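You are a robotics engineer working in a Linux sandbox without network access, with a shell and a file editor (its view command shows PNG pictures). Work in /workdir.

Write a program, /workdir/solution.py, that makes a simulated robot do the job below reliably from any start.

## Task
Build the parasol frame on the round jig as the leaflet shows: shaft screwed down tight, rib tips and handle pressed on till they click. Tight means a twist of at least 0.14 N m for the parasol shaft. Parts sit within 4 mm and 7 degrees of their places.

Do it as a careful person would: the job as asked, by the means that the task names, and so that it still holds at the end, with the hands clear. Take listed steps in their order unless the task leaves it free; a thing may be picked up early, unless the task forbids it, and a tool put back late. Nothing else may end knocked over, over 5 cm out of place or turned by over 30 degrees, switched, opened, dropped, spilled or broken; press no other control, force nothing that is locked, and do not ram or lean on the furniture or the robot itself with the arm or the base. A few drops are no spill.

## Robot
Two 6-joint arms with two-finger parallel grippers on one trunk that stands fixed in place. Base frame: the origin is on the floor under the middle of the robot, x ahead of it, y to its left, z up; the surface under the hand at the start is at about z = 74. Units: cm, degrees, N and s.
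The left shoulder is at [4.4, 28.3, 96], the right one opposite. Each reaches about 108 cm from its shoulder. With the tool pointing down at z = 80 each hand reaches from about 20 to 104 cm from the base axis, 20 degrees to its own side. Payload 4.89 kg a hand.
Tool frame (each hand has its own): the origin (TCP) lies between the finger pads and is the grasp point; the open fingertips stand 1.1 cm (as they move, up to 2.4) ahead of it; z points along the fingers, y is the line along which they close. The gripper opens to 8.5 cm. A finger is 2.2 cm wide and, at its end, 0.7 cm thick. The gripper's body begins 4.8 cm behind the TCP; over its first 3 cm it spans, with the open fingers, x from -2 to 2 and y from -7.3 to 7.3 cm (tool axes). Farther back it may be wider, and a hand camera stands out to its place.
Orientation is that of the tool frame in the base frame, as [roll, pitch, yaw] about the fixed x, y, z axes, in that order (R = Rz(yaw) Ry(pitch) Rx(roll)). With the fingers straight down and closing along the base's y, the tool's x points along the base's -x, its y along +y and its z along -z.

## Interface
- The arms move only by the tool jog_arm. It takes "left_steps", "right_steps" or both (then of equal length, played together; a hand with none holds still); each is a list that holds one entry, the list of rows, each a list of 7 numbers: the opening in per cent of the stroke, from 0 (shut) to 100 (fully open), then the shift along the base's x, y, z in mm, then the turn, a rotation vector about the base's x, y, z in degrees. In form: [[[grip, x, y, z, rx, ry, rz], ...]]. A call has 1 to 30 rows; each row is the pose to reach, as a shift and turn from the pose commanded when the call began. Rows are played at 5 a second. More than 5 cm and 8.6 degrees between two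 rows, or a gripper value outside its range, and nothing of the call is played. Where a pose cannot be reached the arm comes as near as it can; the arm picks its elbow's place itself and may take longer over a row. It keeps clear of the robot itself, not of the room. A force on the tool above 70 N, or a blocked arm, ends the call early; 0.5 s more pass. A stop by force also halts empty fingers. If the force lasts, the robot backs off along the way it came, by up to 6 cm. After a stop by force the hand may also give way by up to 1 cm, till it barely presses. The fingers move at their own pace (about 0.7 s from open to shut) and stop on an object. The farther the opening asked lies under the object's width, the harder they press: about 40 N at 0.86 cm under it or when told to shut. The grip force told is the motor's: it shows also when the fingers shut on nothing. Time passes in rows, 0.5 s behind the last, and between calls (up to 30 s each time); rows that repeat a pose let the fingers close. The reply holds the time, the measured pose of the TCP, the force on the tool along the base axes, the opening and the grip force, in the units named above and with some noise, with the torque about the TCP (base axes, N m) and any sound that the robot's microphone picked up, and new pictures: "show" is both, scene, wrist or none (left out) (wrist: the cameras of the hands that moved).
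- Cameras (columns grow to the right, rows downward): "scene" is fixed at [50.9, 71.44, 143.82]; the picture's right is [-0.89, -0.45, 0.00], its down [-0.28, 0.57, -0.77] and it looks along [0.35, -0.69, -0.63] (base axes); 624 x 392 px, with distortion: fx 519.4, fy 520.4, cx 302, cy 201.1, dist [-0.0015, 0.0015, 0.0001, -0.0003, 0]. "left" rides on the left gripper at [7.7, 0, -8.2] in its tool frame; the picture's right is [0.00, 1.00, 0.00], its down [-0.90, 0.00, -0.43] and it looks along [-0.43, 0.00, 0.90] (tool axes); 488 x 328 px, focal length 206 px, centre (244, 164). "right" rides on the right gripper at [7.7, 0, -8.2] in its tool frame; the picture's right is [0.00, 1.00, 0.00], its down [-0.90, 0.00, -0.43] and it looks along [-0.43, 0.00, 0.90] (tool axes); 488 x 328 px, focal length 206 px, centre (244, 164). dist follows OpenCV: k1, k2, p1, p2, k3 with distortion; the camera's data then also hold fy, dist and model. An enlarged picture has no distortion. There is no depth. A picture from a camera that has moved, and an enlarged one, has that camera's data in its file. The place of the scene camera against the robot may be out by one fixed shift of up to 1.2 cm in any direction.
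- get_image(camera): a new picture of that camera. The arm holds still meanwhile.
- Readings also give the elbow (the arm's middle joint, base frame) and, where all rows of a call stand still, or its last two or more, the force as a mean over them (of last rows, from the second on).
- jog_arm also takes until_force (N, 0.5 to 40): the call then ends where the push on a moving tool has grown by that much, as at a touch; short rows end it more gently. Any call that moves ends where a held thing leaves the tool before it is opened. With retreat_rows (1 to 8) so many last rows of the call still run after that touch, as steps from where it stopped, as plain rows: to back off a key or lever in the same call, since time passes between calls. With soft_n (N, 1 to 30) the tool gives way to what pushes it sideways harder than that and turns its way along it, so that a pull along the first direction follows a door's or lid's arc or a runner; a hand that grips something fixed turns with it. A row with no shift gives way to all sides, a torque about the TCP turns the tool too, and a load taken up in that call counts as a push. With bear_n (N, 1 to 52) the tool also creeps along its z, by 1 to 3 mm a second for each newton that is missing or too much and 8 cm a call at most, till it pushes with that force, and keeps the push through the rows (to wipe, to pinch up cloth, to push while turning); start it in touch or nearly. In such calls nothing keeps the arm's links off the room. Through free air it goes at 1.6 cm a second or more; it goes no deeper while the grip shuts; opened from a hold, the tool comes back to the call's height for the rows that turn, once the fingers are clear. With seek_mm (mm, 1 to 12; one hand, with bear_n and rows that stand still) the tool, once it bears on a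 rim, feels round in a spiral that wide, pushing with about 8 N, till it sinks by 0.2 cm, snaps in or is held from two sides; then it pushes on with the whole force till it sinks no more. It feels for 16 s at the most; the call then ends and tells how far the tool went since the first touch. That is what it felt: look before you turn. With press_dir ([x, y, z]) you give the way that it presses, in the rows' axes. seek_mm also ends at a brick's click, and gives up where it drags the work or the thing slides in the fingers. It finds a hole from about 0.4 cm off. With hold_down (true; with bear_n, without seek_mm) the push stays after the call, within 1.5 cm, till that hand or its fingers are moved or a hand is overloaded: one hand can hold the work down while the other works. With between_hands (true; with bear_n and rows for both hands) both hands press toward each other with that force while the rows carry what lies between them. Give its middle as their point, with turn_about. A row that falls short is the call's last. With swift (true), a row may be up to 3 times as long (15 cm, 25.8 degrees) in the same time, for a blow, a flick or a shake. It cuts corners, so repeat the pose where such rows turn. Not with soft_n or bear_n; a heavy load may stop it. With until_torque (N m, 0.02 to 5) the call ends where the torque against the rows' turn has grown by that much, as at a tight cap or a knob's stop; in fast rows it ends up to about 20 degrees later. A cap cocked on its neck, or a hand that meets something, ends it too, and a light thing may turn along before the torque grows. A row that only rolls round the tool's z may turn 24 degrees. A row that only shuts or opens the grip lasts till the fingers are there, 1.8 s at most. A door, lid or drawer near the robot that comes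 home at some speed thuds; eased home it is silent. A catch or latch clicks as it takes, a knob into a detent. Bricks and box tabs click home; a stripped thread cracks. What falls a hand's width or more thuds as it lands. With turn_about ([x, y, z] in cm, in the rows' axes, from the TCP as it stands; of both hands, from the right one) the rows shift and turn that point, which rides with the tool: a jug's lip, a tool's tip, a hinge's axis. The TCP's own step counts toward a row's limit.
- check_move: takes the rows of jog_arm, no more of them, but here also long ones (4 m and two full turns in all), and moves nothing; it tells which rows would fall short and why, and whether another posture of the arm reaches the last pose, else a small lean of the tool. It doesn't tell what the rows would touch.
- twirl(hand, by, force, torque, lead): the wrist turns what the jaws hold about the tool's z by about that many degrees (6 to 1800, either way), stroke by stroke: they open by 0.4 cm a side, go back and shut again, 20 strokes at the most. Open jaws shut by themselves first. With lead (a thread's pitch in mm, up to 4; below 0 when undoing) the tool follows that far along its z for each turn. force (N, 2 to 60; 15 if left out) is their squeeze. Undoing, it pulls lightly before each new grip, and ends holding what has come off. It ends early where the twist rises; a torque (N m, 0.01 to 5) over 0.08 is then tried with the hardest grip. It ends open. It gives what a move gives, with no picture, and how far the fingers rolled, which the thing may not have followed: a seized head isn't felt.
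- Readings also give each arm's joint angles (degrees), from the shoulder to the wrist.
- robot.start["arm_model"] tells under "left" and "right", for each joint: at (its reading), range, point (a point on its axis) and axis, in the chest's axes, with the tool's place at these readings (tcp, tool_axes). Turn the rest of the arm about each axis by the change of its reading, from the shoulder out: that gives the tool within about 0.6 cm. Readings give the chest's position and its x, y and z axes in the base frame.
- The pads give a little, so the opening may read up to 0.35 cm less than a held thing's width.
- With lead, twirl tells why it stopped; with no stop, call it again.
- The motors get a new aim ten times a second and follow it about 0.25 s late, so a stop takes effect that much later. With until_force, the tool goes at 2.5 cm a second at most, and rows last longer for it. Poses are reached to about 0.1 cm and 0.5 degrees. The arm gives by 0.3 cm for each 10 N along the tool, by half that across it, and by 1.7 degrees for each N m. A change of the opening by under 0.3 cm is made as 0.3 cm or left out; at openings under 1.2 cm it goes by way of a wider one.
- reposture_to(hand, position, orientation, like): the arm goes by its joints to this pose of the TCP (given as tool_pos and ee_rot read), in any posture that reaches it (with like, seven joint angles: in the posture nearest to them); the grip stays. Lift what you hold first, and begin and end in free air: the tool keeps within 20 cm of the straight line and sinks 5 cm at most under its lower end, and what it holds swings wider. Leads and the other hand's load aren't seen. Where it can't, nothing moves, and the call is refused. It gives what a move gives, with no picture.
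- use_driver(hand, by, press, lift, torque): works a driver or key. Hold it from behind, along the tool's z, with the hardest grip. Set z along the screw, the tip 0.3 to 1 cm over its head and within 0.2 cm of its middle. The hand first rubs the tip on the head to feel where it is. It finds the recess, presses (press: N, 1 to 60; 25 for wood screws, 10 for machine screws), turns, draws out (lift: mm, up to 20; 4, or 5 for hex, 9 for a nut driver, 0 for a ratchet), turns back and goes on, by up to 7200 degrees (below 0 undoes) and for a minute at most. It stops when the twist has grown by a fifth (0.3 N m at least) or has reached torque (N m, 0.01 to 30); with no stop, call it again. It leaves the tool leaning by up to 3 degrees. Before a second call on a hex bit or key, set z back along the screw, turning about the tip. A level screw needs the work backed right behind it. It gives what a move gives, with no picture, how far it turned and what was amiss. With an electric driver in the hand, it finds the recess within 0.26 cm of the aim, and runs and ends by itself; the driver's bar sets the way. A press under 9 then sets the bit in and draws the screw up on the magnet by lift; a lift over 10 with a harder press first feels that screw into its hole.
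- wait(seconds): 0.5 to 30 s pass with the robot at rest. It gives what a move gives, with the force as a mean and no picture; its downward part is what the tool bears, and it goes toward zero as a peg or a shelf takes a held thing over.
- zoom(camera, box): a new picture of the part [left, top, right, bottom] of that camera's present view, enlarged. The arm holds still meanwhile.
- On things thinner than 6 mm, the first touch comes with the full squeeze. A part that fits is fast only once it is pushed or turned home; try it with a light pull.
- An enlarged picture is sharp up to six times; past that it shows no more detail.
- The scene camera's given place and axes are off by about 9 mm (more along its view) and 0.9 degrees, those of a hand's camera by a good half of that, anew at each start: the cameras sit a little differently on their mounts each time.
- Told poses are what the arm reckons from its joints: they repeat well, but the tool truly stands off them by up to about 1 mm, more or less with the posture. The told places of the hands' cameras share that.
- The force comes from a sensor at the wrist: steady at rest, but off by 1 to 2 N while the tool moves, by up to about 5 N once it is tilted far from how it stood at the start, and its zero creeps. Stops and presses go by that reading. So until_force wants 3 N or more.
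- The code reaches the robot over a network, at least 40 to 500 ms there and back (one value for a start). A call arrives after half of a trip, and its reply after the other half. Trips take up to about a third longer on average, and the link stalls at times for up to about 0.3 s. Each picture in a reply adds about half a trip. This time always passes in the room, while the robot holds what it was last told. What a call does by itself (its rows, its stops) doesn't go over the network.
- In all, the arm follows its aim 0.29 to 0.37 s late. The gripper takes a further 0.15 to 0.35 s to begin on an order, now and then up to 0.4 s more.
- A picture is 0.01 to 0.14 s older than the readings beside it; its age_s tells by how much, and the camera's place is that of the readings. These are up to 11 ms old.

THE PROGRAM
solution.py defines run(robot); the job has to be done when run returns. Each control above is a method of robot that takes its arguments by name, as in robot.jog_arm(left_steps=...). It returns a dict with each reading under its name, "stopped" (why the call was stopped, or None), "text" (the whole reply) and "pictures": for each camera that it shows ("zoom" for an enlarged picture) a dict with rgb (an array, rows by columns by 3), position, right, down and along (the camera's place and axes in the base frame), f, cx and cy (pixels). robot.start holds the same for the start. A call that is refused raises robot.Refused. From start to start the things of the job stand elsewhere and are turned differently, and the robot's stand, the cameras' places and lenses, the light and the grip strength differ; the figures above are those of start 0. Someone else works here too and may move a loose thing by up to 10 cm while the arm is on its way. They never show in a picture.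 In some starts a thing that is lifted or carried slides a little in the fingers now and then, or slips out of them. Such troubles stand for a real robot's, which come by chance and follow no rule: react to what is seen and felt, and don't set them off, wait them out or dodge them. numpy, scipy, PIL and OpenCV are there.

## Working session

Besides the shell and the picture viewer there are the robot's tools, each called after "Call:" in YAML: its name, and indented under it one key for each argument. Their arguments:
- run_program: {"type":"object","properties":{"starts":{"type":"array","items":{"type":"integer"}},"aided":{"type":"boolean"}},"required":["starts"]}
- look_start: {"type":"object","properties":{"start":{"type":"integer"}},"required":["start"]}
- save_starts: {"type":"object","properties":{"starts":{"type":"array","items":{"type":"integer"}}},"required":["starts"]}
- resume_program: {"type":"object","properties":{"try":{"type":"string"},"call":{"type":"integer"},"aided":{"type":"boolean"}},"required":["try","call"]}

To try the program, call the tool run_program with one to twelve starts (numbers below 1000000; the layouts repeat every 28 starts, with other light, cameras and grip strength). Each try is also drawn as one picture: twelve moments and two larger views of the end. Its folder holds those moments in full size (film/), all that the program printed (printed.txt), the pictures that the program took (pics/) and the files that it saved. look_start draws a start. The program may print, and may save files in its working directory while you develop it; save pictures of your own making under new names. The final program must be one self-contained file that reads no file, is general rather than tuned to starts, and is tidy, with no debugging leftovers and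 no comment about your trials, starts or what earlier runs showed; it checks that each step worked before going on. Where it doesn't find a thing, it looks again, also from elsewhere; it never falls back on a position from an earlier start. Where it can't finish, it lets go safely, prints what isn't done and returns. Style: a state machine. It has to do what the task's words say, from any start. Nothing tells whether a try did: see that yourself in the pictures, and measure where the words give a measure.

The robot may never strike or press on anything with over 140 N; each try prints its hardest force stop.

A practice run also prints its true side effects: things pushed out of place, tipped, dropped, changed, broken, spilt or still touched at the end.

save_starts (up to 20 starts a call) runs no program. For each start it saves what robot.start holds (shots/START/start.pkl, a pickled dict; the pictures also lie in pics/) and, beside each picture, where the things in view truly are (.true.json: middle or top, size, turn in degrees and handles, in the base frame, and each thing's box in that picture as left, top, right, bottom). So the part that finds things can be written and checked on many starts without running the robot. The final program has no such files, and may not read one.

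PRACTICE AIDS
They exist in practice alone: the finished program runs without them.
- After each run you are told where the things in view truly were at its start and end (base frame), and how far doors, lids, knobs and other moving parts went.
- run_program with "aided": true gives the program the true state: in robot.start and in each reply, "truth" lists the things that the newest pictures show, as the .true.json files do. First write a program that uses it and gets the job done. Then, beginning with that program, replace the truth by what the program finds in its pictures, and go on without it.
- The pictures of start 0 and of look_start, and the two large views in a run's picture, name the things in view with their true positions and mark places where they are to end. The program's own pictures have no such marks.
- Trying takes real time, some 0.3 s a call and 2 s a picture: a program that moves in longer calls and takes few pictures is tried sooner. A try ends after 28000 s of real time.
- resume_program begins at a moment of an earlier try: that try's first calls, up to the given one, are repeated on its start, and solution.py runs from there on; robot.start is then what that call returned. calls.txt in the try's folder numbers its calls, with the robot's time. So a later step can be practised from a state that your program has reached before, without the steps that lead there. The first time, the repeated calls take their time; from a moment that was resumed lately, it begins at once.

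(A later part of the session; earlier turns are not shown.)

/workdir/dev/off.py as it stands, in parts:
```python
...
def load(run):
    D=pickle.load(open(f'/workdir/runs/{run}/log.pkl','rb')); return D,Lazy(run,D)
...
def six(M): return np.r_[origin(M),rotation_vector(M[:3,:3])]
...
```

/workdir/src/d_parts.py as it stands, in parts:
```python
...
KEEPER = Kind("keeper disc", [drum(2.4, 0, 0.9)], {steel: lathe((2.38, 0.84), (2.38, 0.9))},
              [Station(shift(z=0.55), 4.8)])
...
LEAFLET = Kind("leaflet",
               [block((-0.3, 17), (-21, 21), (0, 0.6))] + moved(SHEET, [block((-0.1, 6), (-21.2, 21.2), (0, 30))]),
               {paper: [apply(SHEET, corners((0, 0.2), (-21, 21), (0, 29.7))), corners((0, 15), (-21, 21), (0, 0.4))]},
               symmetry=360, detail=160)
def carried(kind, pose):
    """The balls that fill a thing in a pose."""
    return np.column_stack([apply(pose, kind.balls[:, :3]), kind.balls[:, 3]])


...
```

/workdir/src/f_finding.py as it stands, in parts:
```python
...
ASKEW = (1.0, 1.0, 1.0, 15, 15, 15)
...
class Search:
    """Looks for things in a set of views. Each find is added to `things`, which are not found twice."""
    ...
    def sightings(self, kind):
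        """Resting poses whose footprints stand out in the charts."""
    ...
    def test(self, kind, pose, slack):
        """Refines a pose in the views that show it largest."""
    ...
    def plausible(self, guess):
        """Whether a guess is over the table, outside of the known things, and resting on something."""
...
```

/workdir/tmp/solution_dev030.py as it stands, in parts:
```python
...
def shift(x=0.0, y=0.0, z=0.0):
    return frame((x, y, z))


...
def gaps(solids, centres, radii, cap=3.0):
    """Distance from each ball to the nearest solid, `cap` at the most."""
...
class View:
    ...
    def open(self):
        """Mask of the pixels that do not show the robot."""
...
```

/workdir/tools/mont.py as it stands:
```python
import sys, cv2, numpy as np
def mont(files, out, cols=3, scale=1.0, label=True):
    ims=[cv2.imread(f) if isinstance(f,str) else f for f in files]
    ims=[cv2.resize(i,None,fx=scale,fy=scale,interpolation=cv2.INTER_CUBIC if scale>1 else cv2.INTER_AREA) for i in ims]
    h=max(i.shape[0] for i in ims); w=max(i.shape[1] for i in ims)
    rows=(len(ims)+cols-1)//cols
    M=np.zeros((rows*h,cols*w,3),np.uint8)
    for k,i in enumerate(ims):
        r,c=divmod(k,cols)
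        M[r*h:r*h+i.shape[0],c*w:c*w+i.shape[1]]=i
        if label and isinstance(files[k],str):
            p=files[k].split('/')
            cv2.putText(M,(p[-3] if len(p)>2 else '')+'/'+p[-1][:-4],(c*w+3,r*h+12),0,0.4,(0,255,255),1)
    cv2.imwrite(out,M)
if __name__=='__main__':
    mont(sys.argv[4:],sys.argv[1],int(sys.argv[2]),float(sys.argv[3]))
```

```bash
cd /workdir && cat src/d_parts.py src/e_vision.py
```

```text
# ---------------------------------------------------------------- models of the things

ROUND = 15
PAD_MIDDLE = ((0, 1.1, 0), (0, 0.7, 0.3), (0, 0.33, 0.8))
PAD_SIDES = tuple((side * aside, depth, cost) for side in (-1, 1)
                  for aside, depth, cost in ((0.55, 0.5, 1.2), (0.35, 0.24, 1.5), (0.6, 0.16, 2.0), (0.85, 0.22, 3.0)))
PAD_EDGE = ((0, 0.16, 2.0), (-0.98, 0.11, 3.0), (0.98, 0.11, 3.0))


class Station(NamedTuple):
    """A place to grip: the pads close along its y, and the untilted tool points along its -z.

    `pad_points` tell where it may lie on the pads, as (aside from their middle line, behind their ends, cost).
    """
    pose: np.ndarray
    width: float
    cost: float = 0.0
    squeeze: float = 1.0
    tilts: range = range(-180, 180, 10)
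    pad_points: tuple = PAD_MIDDLE + PAD_SIDES


@dataclass(eq=False)
class Kind:
    """Solids for keeping clear, and convex pieces by material for seeing.

    A part's origin lies at the end that goes in first, and it is fitted along its -z. It looks the same after a turn
    of `symmetry` about z, and much the same after any of the `lookalikes`. On a flat top it can rest with any of the
    `leanings` about x. Once fitted, it may still shift along and turn about its axes by `wobble`.
    A holder's first solid is its flat top, and its `berths` are the poses of the parts that it is made to hold.
    """
    name: str
    solids: list
    shapes: dict
    stations: list = field(default_factory=list)
    berths: dict = field(default_factory=dict)
    symmetry: int = ROUND
    lookalikes: tuple = ()
    leanings: tuple = (0,)
    wobble: tuple = (0.02, 0.02, 0.02, 0, 0, 0)
    detail: int = 90

    @cached_property
    def balls(self):
        return balls(self.solids)

    @cached_property
    def points(self):
        return np.vstack([piece for pieces in self.shapes.values() for piece in pieces])

    @cached_property
    def middle(self):
        return (self.points.min(0) + self.points.max(0)) / 2

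    @cached_property
    def radius(self):
        return norm(self.points - self.middle, axis=1).max()

    @cached_property
    def spins(self):
        return turn(Z, np.arange(0, 360, self.symmetry))

    def spun_like(self, pose, other):
        """Of the poses that are the same for this kind, the one nearest to another."""
        poses = pose @ self.spins
        return poses[norm(difference(poses, other)[1], axis=1).argmin()]

    def rests(self, leaning, step):
        """Poses in which it rests with its middle over the origin, turned in steps about the vertical."""
        pose = turn(X, leaning)
        x, y, _ = apply(pose, self.middle)
        pose = shift(-x, -y, -apply(pose, self.points)[:, 2].min() if leaning else 0) @ pose
        return turn(Z, np.arange(0, 360 if leaning % 180 else self.symmetry, step)) @ pose


def either_way(*stations):
    return [station._replace(pose=station.pose @ turn(Z, angle)) for station in stations for angle in (0, 180)]


def wooden(name, solids, **more):
    return Kind(name, solids, {wood: [vertices(solid) for solid in solids]}, **more)


CROWN_RIM = np.array([(r * np.cos(a), r * np.sin(a), z) for r in (2.0, 2.6) for z in (2.8, 3.37)
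                      for a in np.linspace(0.28 / r, np.pi / 3 - 0.28 / r, 7)])
CROWN = Kind("crown", [drum(0.8, 0, 1.8), drum(2.6, 1.8, 3.4), drum(0.3, 3.4, 5.6)],
             {red: lathe((2.6, 1.82), (2.6, 2.8)) + list(apply(turn(Z, 60 * np.arange(6)), CROWN_RIM))
              + [apply(turn(Z, 30), lathe((0.8, 0.03), (0.8, 1.9), count=6)[0])]},
             [Station(shift(z=2.6) @ turn(Z, angle), 5.2) for angle in (10, 30, 50)],
             symmetry=60, lookalikes=tuple(turn(Z, np.arange(6, 60, 6))), leanings=(0, 43, 136),
             wobble=(0.05, 0.05, 0.03, 0.4, 0.4, 2), detail=160)

RIB_PIN = np.array([1.68, 3.85])
RIB_LINE = np.array([(1.42, 4.675), (3.6, 4.675), (8.1, 5.2), (13.0, 6.57), (17.15, 8.25)]) - RIB_PIN
RIB_END = shift(RIB_LINE[-1, 0], 0, RIB_LINE[-1, 1]) @ turn(Y, 68) @ shift(z=0.1)
RIB_CHORD = beam(RIB_LINE[0], RIB_LINE[-1], 0, 0).pose
RIB_ARC_CENTRE = shift(z=36.1)
SPIGOT = 1.33


def rib_point(radius):
    return shift(radius - RIB_PIN[0], 0, np.interp(radius - RIB_PIN[0], *RIB_LINE.T))


RIB_SIDES = [Station(rib_point(radius), 0.4, cost) for radius, cost in ((4.6, 0.3), (6.5, 0), (9, 0.4), (14, 3))]
RIB_EDGES = [Station(rib_point(radius) @ turn(Y, -slope) @ turn(X, 90), 0.52, cost, pad_points=PAD_MIDDLE + PAD_EDGE)
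             for radius, slope, cost in ((15, 22, 4), (12, 16, 5), (9.5, 16, 6), (6.5, 7, 7), (4.2, 7, 7))]
RIB = Kind("rib", [beam(a, b, 0.4, 0.55) for a, b in zip(RIB_LINE, RIB_LINE[1:])] + [drum(0.2, 0, 0.6)]
           + moved(RIB_END, [drum(0.17, 0, SPIGOT)]),
           {black: [np.vstack([corners([x], (-0.2, 0.2), (z - 0.275, z + 0.275)) for x, z in ends])
                    for ends in zip(RIB_LINE, RIB_LINE[1:])]},
           either_way(*RIB_SIDES, *RIB_EDGES),
           symmetry=360, leanings=(90, -90), wobble=(0.12, 0.08, 0.03, 1, 0.3, 1.5), detail=130)
OUTER_RIB = replace(RIB, wobble=(0.15, 0.15, 0.15, 1, 1, 1.5), shapes={
    black: RIB.shapes[black][-1:], steel: [apply(RIB_END, lathe((0.14, 0), (0.14, SPIGOT - 0.08))[0])]})
RIB_ENDS = replace(RIB, detail=60, shapes={
    black: [np.vstack([apply(rib_point(radius), corners([0], (-0.2, 0.2), (-0.275, 0.275))) for radius in span])
            for span in ((1.42, 2.9), (15.7, 17.15))]})
KEEPER = Kind("keeper disc", [drum(2.4, 0, 0.9)], {steel: lathe((2.38, 0.84), (2.38, 0.9))},
              [Station(shift(z=0.55), 4.8)])
SHAFT = Kind("shaft", [drum(1.0, 0, 4), drum(0.5, 4, 15)],
             {brass: lathe((1.0, 0), (1.0, 4)), mirror: lathe((0.5, 4), (0.5, 15))},
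             [Station(shift(z=height), 1.0, cost) for height, cost in ((6, 0), (9.5, 0.2), (13.5, 0.5))],
             leanings=(0, 91), wobble=(0.08, 0.08, 0.05, 0.8, 0.8, 0))
RUNNER = Kind("runner", [drum(0.85, 0, 2.2), drum(1.2, 2.2, 3.2)],
              {red: lathe((0.85, 0), (0.83, 2.1), (1.16, 2.4), (1.16, 3.2))}, [Station(shift(z=2.8), 2.35)],
              leanings=(0, 82.6, 180))
HANDLE = Kind("handle", [drum(1.35, 0, 2.7), drum(1.5, 2.7, 5.5)],
              {red: [np.vstack(lathe((1.2, 0), (1.28, 0.15), (1.47, 3.6), (1.47, 4.9), (1.2, 5.5)))]},
              [Station(shift(z=4.2), 2.95)], leanings=(0, 86.8, 180))
TIP = Kind("rib tip", [drum(0.5, 0, 2.55)],
           {red: [np.vstack(lathe((0.43, 0), (0.48, 0.08), (0.45, 1.3), (0.4, 1.68))),
                  np.vstack(lathe((0.4, 1.68), (0.5, 2.0), (0.49, 2.2), (0.41, 2.4), (0.2, 2.55)))]},
           [Station(shift(z=1.45), 1.0)] + either_way(Station(shift(z=1.275) @ turn(X, 90), 2.55, 0.5, 0.28, range(1))),
           lookalikes=(shift(z=2.55) @ turn(Y, 180),), leanings=(89.4,))

FORKS = turn(Z, 30 + 60 * np.arange(6))
FORK_SPAN = (10.78, 11.52)
FORK_PIECES = [corners(FORK_SPAN, (-0.88, 0.88), (1.2, 5.6))] + [
    np.vstack([corners(FORK_SPAN, (0.25 * s, 0.88 * s), (5.6, 6.25)), corners(FORK_SPAN, (0.62 * s, 0.88 * s), [6.9])])
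    for s in (-1, 1)]
JIG = Kind("jig", [drum(13.5, 0, 1.2), drum(1.7, 1.2, 3.4)]
           + [solid for fork in FORKS for solid in moved(fork, [block(FORK_SPAN, (-0.88, 0.88), (1.2, 6.9))])],
           {blue: lathe((1.7, 1.2), (1.7, 3.4)) + [apply(fork, piece) for fork in FORKS for piece in FORK_PIECES],
            wood: lathe((13.5, 0), (13.5, 1.2), count=120)}, symmetry=60, detail=200)
RACK = wooden("rack", [block((-7.66, 4.69), (-9.2, 9.2), (0, 0.6)), block((-6.92, -6.1), (-9.15, 9.15), (0, 2.8)),
                       block((3.1, 3.9), (-9.15, 9.15), (0, 4.7))],
              berths={RIB: [shift(-8.19, 3.1 * (k - 2.5), 1.37) for k in range(6)]}, symmetry=360)
STAND = wooden("stand", [block((-7.96, 7.96), (-3, 3), (0, 2.66))],
               berths={SHAFT: [shift(x, 0, 0.4) for x in (-4.9, 4.9)]}, symmetry=180)
TRAY = wooden("tray", [block((-2.15, 2.15), (-9.96, 9.96), (0, 0.8)), block((-0.83, 0.83), (-9.5, 9.5), (0.8, 1.2))],
              symmetry=180)
SHEET = shift(z=0.57) @ turn(Y, 30)
LEAFLET = Kind("leaflet",
               [block((-0.3, 17), (-21, 21), (0, 0.6))] + moved(SHEET, [block((-0.1, 6), (-21.2, 21.2), (0, 30))]),
               {paper: [apply(SHEET, corners((0, 0.2), (-21, 21), (0, 29.7))), corners((0, 15), (-21, 21), (0, 0.4))]},
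               symmetry=360, detail=160)


def carried(kind, pose):
    """The balls that fill a thing in a pose."""
    return np.column_stack([apply(pose, kind.balls[:, :3]), kind.balls[:, 3]])


@dataclass(eq=False)
class Thing:
    """A `stray` thing does not rest on a flat top or in a holder, but lies on or against others."""
    kind: Kind
    pose: np.ndarray
    stray: bool = False

    @property
    def solids(self):
        return moved(self.pose, self.kind.solids)

    @property
    def middle(self):
        return apply(self.pose, self.kind.middle)

    @property
    def heights(self):
        return np.vstack([vertices(solid) for solid in self.solids])[:, 2]


def posts(things):
    """The solids that stand up from the jig's plate: its forks and its socket."""
    return [solid for thing in things if thing.kind is JIG for solid in thing.solids[1:]]
# ---------------------------------------------------------------- matching models to pictures


@dataclass
class Lens:
    """Corrections for one hand camera: of its pose, its focal length and its colours."""
    mount: np.ndarray = field(default_factory=frame)
    scale: float = 1.0
    gain: np.ndarray = field(default_factory=lambda: np.ones(3))

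    def balance(self, rgb):
        """Sets the gain by a picture whose greenest part is the table."""
        colours = cv2.blur(rgb.astype(np.float32), (9, 9)).reshape(-1, 3)
        greenness = colours[:, 1] / (colours[:, 0] + colours[:, 2] + 30)
        self.gain = TABLE_COLOUR / np.median(colours[greenness > np.percentile(greenness, 80)], axis=0)


class View:
    """A picture, its camera, and the solids of the robot as it stood."""

    def __init__(self, picture, lens, robot):
        self.picture, self.lens, self.robot, self.raw = picture, lens, robot, picture["rgb"]
        axes = np.column_stack([picture[name] for name in ("right", "down", "along")])
        self.told = frame(picture["position"], Rotation.from_matrix(axes).as_matrix())
        self.told_focal, self.centre = picture["f"], np.array([picture["cx"], picture["cy"]]) - 0.5
        self.maps = {}

    @property
    def pose(self):
        return self.told @ self.lens.mount

    @property
    def focal(self):
        return self.told_focal * self.lens.scale

    @cached_property
    def rgb(self):
        return cv2.GaussianBlur((self.raw * self.lens.gain).astype(np.float32), (0, 0), 0.6)

    @cached_property
    def open(self):
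        """Mask of the pixels that do not show the robot."""
        mask = np.ones(self.raw.shape[:2], np.uint8)
        for solid in self.robot:
            points = vertices(solid)
            ahead = apply(inv(self.pose), points)[:, 2] > 1.5
            if ahead.mean() > 0.5:
                cv2.fillConvexPoly(mask, cv2.convexHull(self.pixels(points[ahead]).astype(np.int32)), 0)
        return mask

    def without(self, solids):
        """The same view with more solids masked out."""
        return View(self.picture, self.lens, self.robot + solids)

    def pixels(self, points):
        local = apply(inv(self.pose), points)
        return self.centre + self.focal * local[..., :2] / np.maximum(local[..., 2:], 0.5)

    def grain(self, points):
        """The size of a pixel at these points."""
        return norm(points - origin(self.pose), axis=-1) / self.focal

    def within(self, pixels):
        return ((pixels > 4) & (pixels < np.array(self.raw.shape[1::-1]) - 5)).all(-1)

    def shows(self, material, points):
        """Likeness to a material where points fall in the picture; NaN where they are out of view."""
        if material not in self.maps:
            values = np.where(self.open, likeness(material, self.rgb), np.nan)
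            self.maps[material] = np.pad(values, 1, constant_values=np.nan)
        values = self.maps[material]
        pixels = np.clip(self.pixels(points) + 1.5, 0, np.array(values.shape[::-1]) - 1).astype(int)
        return values[pixels[..., 1], pixels[..., 0]]


def outline(pieces, pose, view, count):
    """Points on the outline of convex pieces, and the unit directions in which the outline faces there."""
    pieces = [apply(pose, piece) for piece in pieces]
    hulls = []
    for piece in pieces:
        pixels = view.pixels(piece)
        order = cv2.convexHull(pixels.astype(np.float32), returnPoints=False)[:, 0]
        sides = np.roll(pixels[order], -1, 0) - pixels[order]
        hulls.append((piece[order], np.roll(piece[order], -1, 0), pixels[order], sides[:, ::-1] * [1, -1]))
    starts, ends, _, outward = map(np.concatenate, zip(*hulls))
    along = np.r_[0, np.cumsum(norm(outward, axis=1) + 1e-6)]
    samples = count * min(len(pieces), 3)
    places = np.interp((np.arange(samples) + 0.5) / samples * along[-1], along, np.arange(len(along)))
    side = places.astype(int)
    points = starts[side] + (places - side)[:, None] * (ends - starts)[side]
    outward = unit(outward[side])
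    beyond = view.pixels(points) + 1.5 * outward
    free = np.all([(beyond @ normals.T > (normals * pixels).sum(1)).any(1) for _, _, pixels, normals in hulls], 0)
    facing = unit(np.cross(points - origin(view.pose), (ends - starts)[side]))
    facing *= np.sign(((facing @ view.pose[:3, :2]) * outward).sum(1))[:, None]
    return points[free], facing[free]


def find_edges(view, material, points, facing, reach):
    """How far outward of each outline point the material ends, in cm; NaN where no such edge is within reach."""
    pixels = view.pixels(points)
    way = 100 * (view.pixels(points + 0.01 * facing) - pixels)
    step = max(0.5 / np.median(norm(way, axis=1)), reach / 30)
    count = int(np.ceil(reach / step))
    offsets = step * np.arange(-count - 9, count + 10)
    grid = (pixels[:, None] + offsets[:, None] * way[:, None]).astype(np.float32)
    colours = cv2.remap(view.rgb, grid[..., 0], grid[..., 1], cv2.INTER_LINEAR, borderMode=cv2.BORDER_REPLICATE)
    at, rows = np.arange(9, len(offsets) - 9), np.arange(len(points))
    contrast = norm(colours[:, at + 2] - colours[:, at - 2], axis=2)
    if material is mirror:
        ending = ramp(contrast, 3, 13)
    else:
        alike = likeness(material, colours)
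        faint = ramp(contrast, 70, 30) if material is black else ramp(contrast, 150, 80)
        beyond = np.minimum(alike[:, at + 4], alike[:, at + 9]) * faint
        ending = np.maximum(alike[:, at - 3], alike[:, at - 6]) * (1 - beyond)
    best = (ending * (contrast + 10) * (1 - 0.5 * np.abs(offsets[at]) / (count * step))).argmax(1)
    window = colours[rows[:, None], at[best, None] + np.arange(-6, 7)]
    inner, outer = window[:, :2].mean(1, keepdims=True), window[:, -2:].mean(1, keepdims=True)
    share = ((window - outer) * (inner - outer)).sum(2) / (((inner - outer) ** 2).sum(2) + 1e-6)
    found = offsets[at[best]] + step * (np.clip(share, -0.2, 1.2).sum(1) - 6.5)
    return np.where(ending[rows, best] > 0.4, found, np.nan)


@dataclass(eq=False)
class Guess:
    """A pose to be refined. `slack` is how far it may shift along and turn about the axes of `pivot`."""
    kind: Kind
    pose: np.ndarray
    slack: tuple
    pivot: np.ndarray = None
    around: list = field(default_factory=list)
    support: float = 0.0
    seen: float = 0.0

    def __post_init__(self):
        if self.pivot is None:
            self.pivot = frame(apply(self.pose, self.kind.middle))
        if self.kind.symmetry == ROUND:
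            self.slack = self.slack * np.r_[1, 1, 1, 1 - (self.pose[:3, 2] @ self.pivot[:3, :3]) ** 2]

    @property
    def rating(self):
        return self.support * min(self.seen, 1)

    def edges(self, view, drift, reach):
        """Visible outline points, their directions and distances to edges, and the visible share of the outline."""
        found, total = [(np.zeros((0, 3)), np.zeros((0, 3)), np.zeros(0))], 1e-6
        eye = origin(view.pose)
        for material, pieces in self.kind.shapes.items():
            points, facing = outline(pieces, frame(drift) @ self.pose, view, self.kind.detail)
            total += len(points)
            toward = unit(eye - points)
            visible = view.within(view.pixels(points))
            if visible.any():
                visible &= ~hidden(self.around, eye, points + 0.3 * toward)
                beyond = 15 if material is black else 0
                visible &= ~hidden(view.robot, eye - 4 * toward, points - beyond * toward, 0.05)
            if visible.any():
                points, facing = points[visible], facing[visible]
                found.append((points, facing, find_edges(view, material, points, facing, reach)))
        points, facing, offsets = map(np.concatenate, zip(*found))
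        return points, facing, offsets, len(points) / total


def leverage(pivot, points, facing):
    """How far outline points move outward for each cm and degree of motion in the pivot's axes."""
    return np.hstack([facing @ pivot[:3, :3], np.radians(np.cross(points - origin(pivot), facing) @ pivot[:3, :3])])


def refine(guesses, views, reach, drift=0.05, lens=None):
    """Moves the guesses till their outlines meet the edges in the views, and rates how well they do.

    Each camera may stand off its told place by about `drift`. If a lens is given, it is corrected as well.
    """
    slack = np.r_[np.ravel([guess.slack for guess in guesses]), [drift] * 3 * len(views), [0.6] * 6, 0.01] + 1e-5
    state, first_view = np.zeros(len(slack)), 6 * len(guesses)
    for span in np.geomspace(reach, min(reach, 0.15), 4 if reach > 0.3 else 2):
        blocks = []
        for (i, guess), (j, view) in itertools.product(enumerate(guesses), enumerate(views)):
            place = slice(first_view + 3 * j, first_view + 3 * j + 3)
            points, facing, offsets, seen = guess.edges(view, state[place], span)
            points, facing, found = points[offsets == offsets], facing[offsets == offsets], offsets[offsets == offsets]
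            rows = np.zeros((len(found), len(slack)))
            rows[:, 6 * i:6 * i + 6], rows[:, place] = leverage(guess.pivot, points, facing), facing
            if lens:
                rows[:, -7:-1] = -leverage(view.pose, points, facing)
                rows[:, -1] = -(facing @ view.pose[:3, 2]) * apply(inv(view.pose), points)[:, 2]
            blocks.append((rows, found, view.grain(points), np.full(len(found), seen / max(len(offsets), 1)),
                           np.full(len(found), i), [(i, seen)]))
        rows, offsets, blur, shares, owners, seen = map(np.concatenate, zip(*blocks))
        step, noise = np.zeros(len(slack)), 0.025 + 0.4 * blur
        for spread in span / np.array([2, 3, 5, 8, 12]):
            weights = 30 * shares / noise ** 2 / (1 + ((offsets - rows @ step) / np.maximum(spread, noise)) ** 2) ** 1.5
            step = np.linalg.solve(rows.T * weights @ rows + np.diag(slack ** -2.0),
                                   rows.T @ (weights * offsets) - state / slack ** 2)
        state += step
        met = shares * ramp(np.abs(offsets - rows @ step) / noise, 4, 0.5)
        for i, guess in enumerate(guesses):
            motion = guess.pivot @ twist(step[6 * i:6 * i + 6]) @ inv(guess.pivot)
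            guess.pose, guess.pivot = motion @ guess.pose, motion @ guess.pivot
            guess.seen = seen[seen[:, 0] == i, 1].sum()
            guess.support = met[owners == i].sum() / max(guess.seen, 0.12)
        if lens:
            lens.mount, lens.scale = lens.mount @ twist(step[-7:-1]), lens.scale * (1 + step[-1])
```

```bash
cd /workdir && cat > tmp/d6.py <<'E'
exec(open('/workdir/dev/off.py').read())
D,L=load('040_start128')
print(sorted(D['snaps']))
for a,b in ((299,344),(344,390),(390,430)):
    idx=[i for i,l in enumerate(D['log']) if a<l['call']<=b and l['tag']=='survey']
    views=[L[i] for i in idx]
    k=min(c for c in D['snaps'] if c>=299)
    S=D['snaps'][k]
    things=[t for t in L[idx[-1]+1].things if t.kind is not KEEPER]
    print(len(views),[(t.kind.name,t.middle) for t in things if t.kind is LEAFLET], six([t for t in things if t.kind is LEAFLET][0].pose))
    s=Search(views,np.array(S['table']),things)
    g=s.test(KEEPER,shift(101.9,-11.2,74.3),ASKEW)
    print(six(g.pose),g.support,g.seen,s.plausible(g))
    body=carried(KEEPER,g.pose); print((gaps(g.around,body[:,:3],0)>0).mean())
    for p in s.sightings(KEEPER):
        g=s.test(KEEPER,shift(z=.4)@p,ASKEW); print('  ',six(p)[:3],six(g.pose),round(g.support,2),round(g.seen,2),s.plausible(g))
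E
OMP_NUM_THREADS=1 timeout 400 python3 tmp/d6.py
```

```text
[79, 97, 121, 146, 171, 194, 220, 276, 287, 344, 386, 429, 470, 515, 559, 602]
26 [('leaflet', array([105.52,  10.73,  87.1 ]))] [98.01 10.8  73.95 -0.07 -0.02 -0.68]
[101.95 -11.25  74.06   4.16  -1.04   0.  ] 0.9422656618252504 2.21111108654321 False
0.6666666666666666
   [102.   -11.5   73.92] [101.95 -11.25  74.06   4.01  -1.42  10.84] 0.94 2.22 False
28 [('leaflet', array([105.52,  10.73,  87.1 ]))] [98.01 10.8  73.95 -0.07 -0.02 -0.68]
[101.91 -11.25  74.16   4.06  -0.01  -0.  ] 0.9324112730885457 1.888888867901235 False
0.6666666666666666
   [102.   -11.25  73.92] [101.91 -11.23  74.16   3.6   -0.51  10.84] 0.94 2.22 False
   [99.5  30.   74.55] [99.92 29.89 73.74  3.69  1.38  0.23] 0.6 1.52 False
   [119.25  60.    73.92] [118.91  59.82  73.97   0.7   11.06  -0.23] 0.3 3.0 False
24 [('leaflet', array([105.22,  10.74,  87.28]))] [97.68 10.8  74.15 -0.06  0.17 -0.58]
[101.99 -11.24  74.03   4.23  -1.19   0.  ] 0.9446172253544001 2.21111108654321 False
0.6666666666666666
   [102.   -11.5   73.92] [101.99 -11.24  74.03   3.96  -1.65  10.85] 0.95 2.19 False
```

```bash
cd /workdir && cat src/k_job.py
```

```text
# ---------------------------------------------------------------- the job

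MOST_STEPS = 600
SETBACKS_PER_PART = 8
MEETING_X = 77.0
RIB_PLAY = 0.12
RIB_WIND = 0.5


class State(Enum):
    ORIENT = auto()
    SURVEY = auto()
    MAKE_ROOM = auto()
    PLAN = auto()
    PICK = auto()
    SET_DOWN = auto()
    OFFER = auto()
    HOVER = auto()
    INSERT = auto()
    PRESS = auto()
    CHECK = auto()
    SCREW = auto()
    TURN = auto()
    CLEAR = auto()
    NUDGE = auto()
    RECOVER = auto()
    INSPECT = auto()
    FINISH = auto()


class Job:
    """The state machine: each state is a method that does one step and returns the next state."""

    def __init__(self, robot):
        self.cell = Cell(robot)
        self.troubles = (Trouble, ValueError, robot.Refused)
        self.jig = Seat(JIG)
        self.crown = Seat(CROWN, self.jig, FORKS[0] @ shift(z=1.6), 1.8, swivel=2, seek=0.4)
        self.ribs = [Seat(RIB, self.jig, pin, 1.2, spacing=(0.1, 0.055, 0))
                     for pin in FORKS @ shift(RIB_PIN[0] + RIB_PLAY, 0, RIB_PIN[1])]
        self.shaft = Seat(SHAFT, self.crown, shift(z=4.3), 1.3, short=0.45)
        self.steps = [[self.crown], self.ribs, [Seat(KEEPER, self.crown, shift(z=3.4), 2.2)], [self.shaft],
                      [Seat(RUNNER, self.shaft, shift(z=4), 11)],
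                      [Seat(HANDLE, self.shaft, shift(z=12.6), 2.4, short=0.3, push=60)],
                      [Seat(TIP, rib, RIB_END, SPIGOT, short=0.72, push=35) for rib in self.ribs]]
        self.roomy, self.tight, self.setbacks = False, False, 0
        self.viewpoints = []
        self.leg = self.part = self.lost_at = None

    def run(self):
        state = State.ORIENT
        for _ in range(MOST_STEPS):
            if state is State.FINISH:
                break
            try:
                state = getattr(self, state.name.lower())()
            except self.troubles as trouble:
                print(f"{state.name}: {trouble}")
                self.setbacks += 1
                state = State.RECOVER if self.setbacks < SETBACKS_PER_PART else State.FINISH
        self.finish()

    @property
    def fitted(self):
        return [seat.part for step in self.steps for seat in step if seat.part]

    @property
    def empty_seats(self):
        """The empty seats of the first unfinished step, the farthest first."""
        seats = next((empty for step in self.steps if (empty := [seat for seat in step if not seat.part])), [])
        return sorted(seats, key=lambda seat: -apply(seat.pose, seat.kind.middle)[0])

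    @property
    def loose(self):
        """The parts for the empty seats."""
        kinds = {seat.kind for seat in self.empty_seats}
        return [thing for thing in self.cell.things if thing.kind in kinds and thing not in self.fitted]

    def orient(self):
        self.jig.part = orient(self.cell, min(3 * self.setbacks, 8))
        return State.SURVEY

    def survey(self):
        self.viewpoints = survey(self.cell, self.jig.part, self.fitted, self.viewpoints, self.empty_seats, self.lost_at)
        for rib in self.ribs:
            if rib.part and rib.part not in self.cell.things:
                self.part, rib.part = rib.part, None
        for seat, part in itertools.product(self.empty_seats, self.loose):
            if seat.holds(part.pose, self.cell.clicks):
                self.accept(seat, part)
        if self.roomy:
            return State.PLAN
        for kind, count in INVENTORY.items():
            if sum(thing.kind is kind for thing in self.cell.things) < count and self.setbacks < 3:
                raise Trouble(f"a {kind.name} is not in sight")
        return State.MAKE_ROOM

    def accept(self, seat, part):
        part.pose = seat.pose @ turn(Z, heading((inv(seat.pose) @ part.pose)[:3, 0]))
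        seat.part, self.setbacks = part, 0

    def make_room(self):
        """The leaflet may stand so close that the far rib tips cannot be put on; it is then slid back a little."""
        ends = [self.jig.part.pose @ rib.offset @ RIB_END @ shift(z=SPIGOT) for rib in self.ribs]
        tips = np.vstack([carried(TIP, end) for end in ends])
        self.roomy = True
        for leaflet in (thing for thing in self.cell.things if thing.kind is LEAFLET):
            if gaps(leaflet.solids, tips[:, :3], tips[:, 3]).min() < 1.6 and push_back(self.cell, leaflet):
                return State.SURVEY
        return State.PLAN

    def whereabouts(self, part):
        ways = [seat.place.way_out for seat in self.empty_seats if seat.guides(part.pose)]
        ways += [PASSING_WAY for arm in self.cell.arms if arm.load is part]
        return Place(part.pose, ways[0] if ways else free_way(self.cell, part), part)

    def plan(self):
        """Chooses the next part, and the arm and grasp for its next leg. Parts that lie on others go first."""
        cell = self.cell
        if self.shaft.part and not self.tight:
            return State.SCREW
        if not self.empty_seats:
            return State.FINISH
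        kind, starts, goals = self.empty_seats[0].kind, [], [seat.place for seat in self.empty_seats]
        if not cell.holder:
            if len(self.loose) < (len(goals) if self.setbacks < 2 else 1):
                raise Trouble(f"a {kind.name} is not in sight")
            strays = [part for part in self.loose if part.stray]
            starts = [self.whereabouts(part) for part in strays[:1] or self.loose]
        if cell.holder and self.part.kind is not kind:
            self.leg = None
        elif kind is not RIB:
            between = stopovers(cell, starts[0].owner if starts else self.part)
            legs = (Planner(cell, kind, starts, between, [goal]).first_leg for goal in goals)
            self.leg = next(filter(None, legs), None)
        elif starts:
            self.leg = self.plan_rib(starts, goals)
        else:
            self.leg = Planner(cell, RIB, [], [], goals).first_leg
            if self.leg is None:
                return State.OFFER
        if self.leg or cell.holder and self.plan_rest():
            return self.delivery() if cell.holder else State.PICK
        if starts and not plan_lift(cell, starts):
            self.part = starts[0].owner
            return State.CLEAR
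        if starts and kind is TIP and origin(goals[0].pose)[0] > self.jig.part.middle[0] + 5:
            return State.TURN
        raise Trouble(f"no grasp brings the {kind.name} to its place")

    def plan_rib(self, starts, goals):
        """A hard seat may be reached by way of an easy one. A rib that reaches none is lifted to be passed on."""
        cell = self.cell
        start, goal = hardest_pair(cell, starts, goals)
        between = [place._replace(cost=ELBOW_ROOM - room_left(place, starts, start)) for place in goals]
        spares = [Place(rib.part.pose, owner=rib.part) for rib in self.ribs if rib.part and not start.owner.stray]
        spares = [spare._replace(cost=2 * Planner(cell, RIB, [start], [], [spare]).cost) for spare in spares]
        return Planner(cell, RIB, [start] + spares, between, [goal]).first_leg or plan_lift(cell, [start])

    def replan(self):
        self.setbacks += 0.25
        return State.PLAN if self.setbacks < SETBACKS_PER_PART else State.FINISH

    def delivery(self):
        owner = self.leg.end.owner
        return State.SET_DOWN if owner is None else State.HOVER if isinstance(owner, Seat) else State.OFFER

    def pick(self):
        """Looks at the part once more from close by, takes it and lifts it."""
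        arm, grasp, start, _ = self.leg
        self.part = part = start.owner
        arm.other.park()
        arm.opening = grasp.station.width + PLAY
        arm.travel(start.pose @ grasp.pose @ shift(z=-APPROACH))
        part.pose = start.pose
        if not arm.other.load:
            view = arm.picture(close_up(part, apply(start.pose, origin(grasp.station.pose)), 7))
            guess = match(part.kind, start.pose, RESTING, [view], self.cell.scenery(part), drift=0)
            if guess.support < 0.5:
                raise Trouble(f"the {part.kind.name} is not where it was seen")
            part.pose = guess.pose
            if not within(guess.pose @ grasp.pose, start.pose @ grasp.pose, 0.5, 8):
                return self.replan()
        take(arm, part, grasp, part.pose @ grasp.pose)
        part.stray = False
        for rib in self.ribs:
            rib.part = None if rib.part is part else rib.part
        if arm.other.load:
            let_go(arm.other)
        draw_out(arm, start.way_out)
        return self.delivery()

    def set_down(self):
        """Lowers the held part till it touches the table, and lets go."""
        arm, _, _, end = self.leg
        arm.other.park()
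        arm.travel(frame(end.way_out) @ end.pose @ inv(arm.hold))
        check_hold(arm)
        target = end.pose @ inv(arm.hold)
        if not arm.line(shift(z=0.6) @ target, step=0.45, until_force=TOUCH + 1):
            arm.line(shift(z=-0.6) @ target, step=0.08, until_force=TOUCH)
        check_hold(arm)
        self.part.pose[2, 3] = end.pose[2, 3]
        let_go(arm)
        return State.RECOVER if self.part.stray else State.PLAN

    def offer(self):
        """Holds a rib out to the other hand, which can bring it to its seat."""
        arm = self.cell.holder
        _, y, level = origin(self.jig.part.pose)
        plan_offer(arm, [MEETING_X, y / 2, level + 14], [seat.place for seat in self.empty_seats])
        arm.other.park()
        arm.park()
        inspect_hold(arm)
        self.part.stray = True
        return self.replan()

    def hover(self):
        """Stops well above the seat with a long part, whose end sinks far if it slides, and looks at it there."""
        arm, _, _, end = self.leg
        planned = arm.hold
        above = frame(end.way_out + HOVER_HEIGHT * Z) @ end.pose @ inv(planned)
        arm.other.park()
        if self.part.kind.radius > HOVER_HEIGHT and not within(arm.pose, above, HOVER_HEIGHT + 1, 20):
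            if (way := arm.way_to(above)) is not None:
                arm.follow(way)
                inspect_hold(arm)
        return State.INSERT if same_hold(arm.hold, planned) else self.replan()

    def align(self, arm, seat, trust):
        """Measures, with both hand cameras, how the part sits in the fingers and how the things that take it stand."""
        part, is_rib = arm.load, arm.load.kind is RIB
        marks = list(dict.fromkeys(mark.part for mark in (self.jig, self.crown, seat.base) if mark.part))
        points = close_up(part, origin(part.pose), 9 if is_rib else 4)
        points = np.vstack([points - depth * seat.axis for depth in (0, 1.5, 0 if is_rib else 3.5)])
        own = arm.picture(points)
        ray = unit(points.mean(0) - origin(own.pose))
        avoid = [ray, 0.7 * np.cross(ray, arm.pose[:3, 1]), 0.6 * seat.axis, is_rib * part.pose[:3, 0]]
        arm_when_in = moved(frame(-seat.place.way_out), arm.solids)
        other = arm.other.watch(points, self.cell.scenery(part, *marks) + grown(arm.solids, 0.15), avoid, arm_when_in)
        measure_hold(arm, [own, other], marks, trust)

    def insert(self):
        """Brings the part before its seat and leads it in, trying a little aside if it catches."""
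        arm, _, _, end = self.leg
        seat = end.owner
        spin, planned = inv(seat.pose) @ seat.kind.spun_like(seat.pose, end.pose), arm.hold
        arm.other.park()
        arm.travel(frame(end.way_out) @ end.pose @ inv(arm.hold))
        for attempt in range(7):
            check_hold(arm)
            if attempt % 3 == 0:
                self.align(arm, seat, 0.04 if attempt % 2 == 0 else -0.04)
                if not same_hold(arm.hold, planned):
                    return self.replan()
            target = seat.trial(attempt, int(self.setbacks)) @ spin @ inv(arm.hold)
            arm.settle(frame(end.way_out) @ target)
            self.cell.clicks = 0
            if feel_in(arm, seat, target):
                return State.PRESS if seat.push else State.CHECK
            draw_out(arm, end.way_out - seat.height(self.part.pose) * seat.axis)
        self.cell.mishaps.append(target)
        raise Trouble(f"the {seat.kind.name} does not go in")

    def look(self):
        """Views of the part from where both hands are."""
        points = close_up(self.part, origin(self.part.pose), 15)
        return [arm.picture(points) for arm in self.cell.arms]

    def press(self):
        """Presses the part on. If no click is heard, it is let go only if it is seen to be home."""
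        arm, _, _, end = self.leg
        outside = origin(arm.pose) + end.way_out
        press_home(arm, end.owner)
        if not self.cell.clicks:
            check_hold(arm)
            try:
                measure_hold(arm, self.look(), trust=0)
                if not end.owner.holds(self.part.pose, False):
                    raise Trouble(f"the {self.part.kind.name} has not clicked")
            except Trouble:
                draw_out(arm, outside - origin(arm.pose))
                raise
        return State.CHECK

    def check(self):
        """Lets go and sees that the part stays in its seat. After the last rib, all are looked over."""
        arm, seat, part = self.leg.arm, self.leg.end.owner, self.part
        let_go(arm)
        guess = Guess(part.kind, part.pose, (0.3, 0.3, 0.3, 1.5, 1.5, 1.5), around=self.cell.scenery(part))
        views = self.look()
        refine([guess], views, 0.5, drift=0.08)
        shown = guess.support > 0.45 and not any(denies(view, guess) for view in views)
        if not (shown and seat.holds(guess.pose, self.cell.clicks)):
            raise Trouble(f"the {part.kind.name} is not seen in its place")
        part.pose = guess.pose
        self.accept(seat, part)
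        return State.SURVEY if seat in self.ribs and all(rib.part for rib in self.ribs) else State.PLAN

    def screw(self):
        """Screws the shaft down tight, which winds the ribs against one side of their forks."""
        run_down(self.cell, self.shaft.part)
        felt = tighten(self.cell, self.shaft.part)
        if felt < NEEDED_TWIST + 0.03:
            raise Trouble(f"the shaft took a twist of only {felt:.2f} N m")
        self.tight = True
        for rib in self.ribs:
            rib.part.pose = rib.pose @ shift(-RIB_PLAY) @ turn(Z, RIB_WIND)
        return State.PLAN

    def turn(self):
        """Brings a rib whose end is out of reach round to the side."""
        turn_frame(self.cell, self.shaft.part, [self.jig.part] + self.fitted)
        self.setbacks += 1
        return self.replan()

    def clear(self):
        """Has a loose part set aside if that is what keeps the hands from the next one."""
        others = [thing for thing in self.cell.things if thing.kind.stations and thing not in [self.part, *self.fitted]]
        others.sort(key=lambda other: norm(other.middle - self.part.middle))
        legs = (plan_aside(self.cell, self.whereabouts(other), self.whereabouts(self.part)) for other in others[:4])
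        self.leg = next(filter(None, legs), None)
        if self.leg is None:
            return State.NUDGE
        self.setbacks += 0.25
        return State.PICK

    def nudge(self):
        """Pushes a part that the fingers cannot get round, and looks for it anew."""
        if not push_free(self.cell, self.part):
            raise Trouble(f"no hand reaches the {self.part.kind.name}")
        self.setbacks += 0.5
        return State.RECOVER if self.setbacks < SETBACKS_PER_PART else State.FINISH

    def recover(self):
        """Gets the hands free. A part that is not held any more has fallen, and is looked for."""
        if self.part and self.part not in self.fitted:
            self.lost_at = self.part.middle
        for arm in self.cell.arms:
            arm.offer = None
            if arm.load and not arm.gripping:
                arm.load.pose = shift(z=self.cell.table[0][2] - arm.load.heights.min()) @ arm.load.pose
            if arm.gripping != bool(arm.load):
                arm.load = None
                arm.grip(arm.width + PLAY)
            back_off(arm)
        if self.cell.holder:
            return State.INSPECT
        return State.SURVEY if self.jig.part else State.ORIENT

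    def inspect(self):
        """Finds how a part sits in the fingers after a setback. After several it is set down, to be taken anew."""
        if int(self.setbacks) == SETBACKS_PER_PART // 2 and self.plan_rest():
            return State.SET_DOWN
        inspect_hold(self.cell.holder)
        return State.PLAN

    def plan_rest(self):
        """Plans a leg that brings the held part to the bare table, at worst so that it topples there."""
        for unsteady in ((), range(-165, 181, 2 * ROUND)):
            self.leg = Planner(self.cell, self.part.kind, [], [], stopovers(self.cell, self.part, unsteady)).first_leg
            if self.leg:
                self.part.stray = bool(unsteady)
                break
        return self.leg

    def put_away(self):
        """Sets down a part that is still held: on the bare table if it can, else on what is under it."""
        if arm := self.cell.holder:
            if self.plan_rest():
                return self.set_down()
            arm.line(shift(z=self.cell.table[0][2] - origin(arm.pose)[2]) @ arm.pose, step=0.45, until_force=TOUCH)
            let_go(arm)

    def finish(self):
        for step in (self.recover, self.put_away, self.cell.left.park, self.cell.right.park):
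            try:
                step()
            except self.troubles as trouble:
                print(trouble)
        missing = [seat.kind.name for step in self.steps for seat in step if not seat.part]
        missing += [] if self.tight else ["tightening the shaft"]
        print("Not done: " + ", ".join(missing) if missing else "The parasol frame is built.")


def run(robot):
    Job(robot).run()
```

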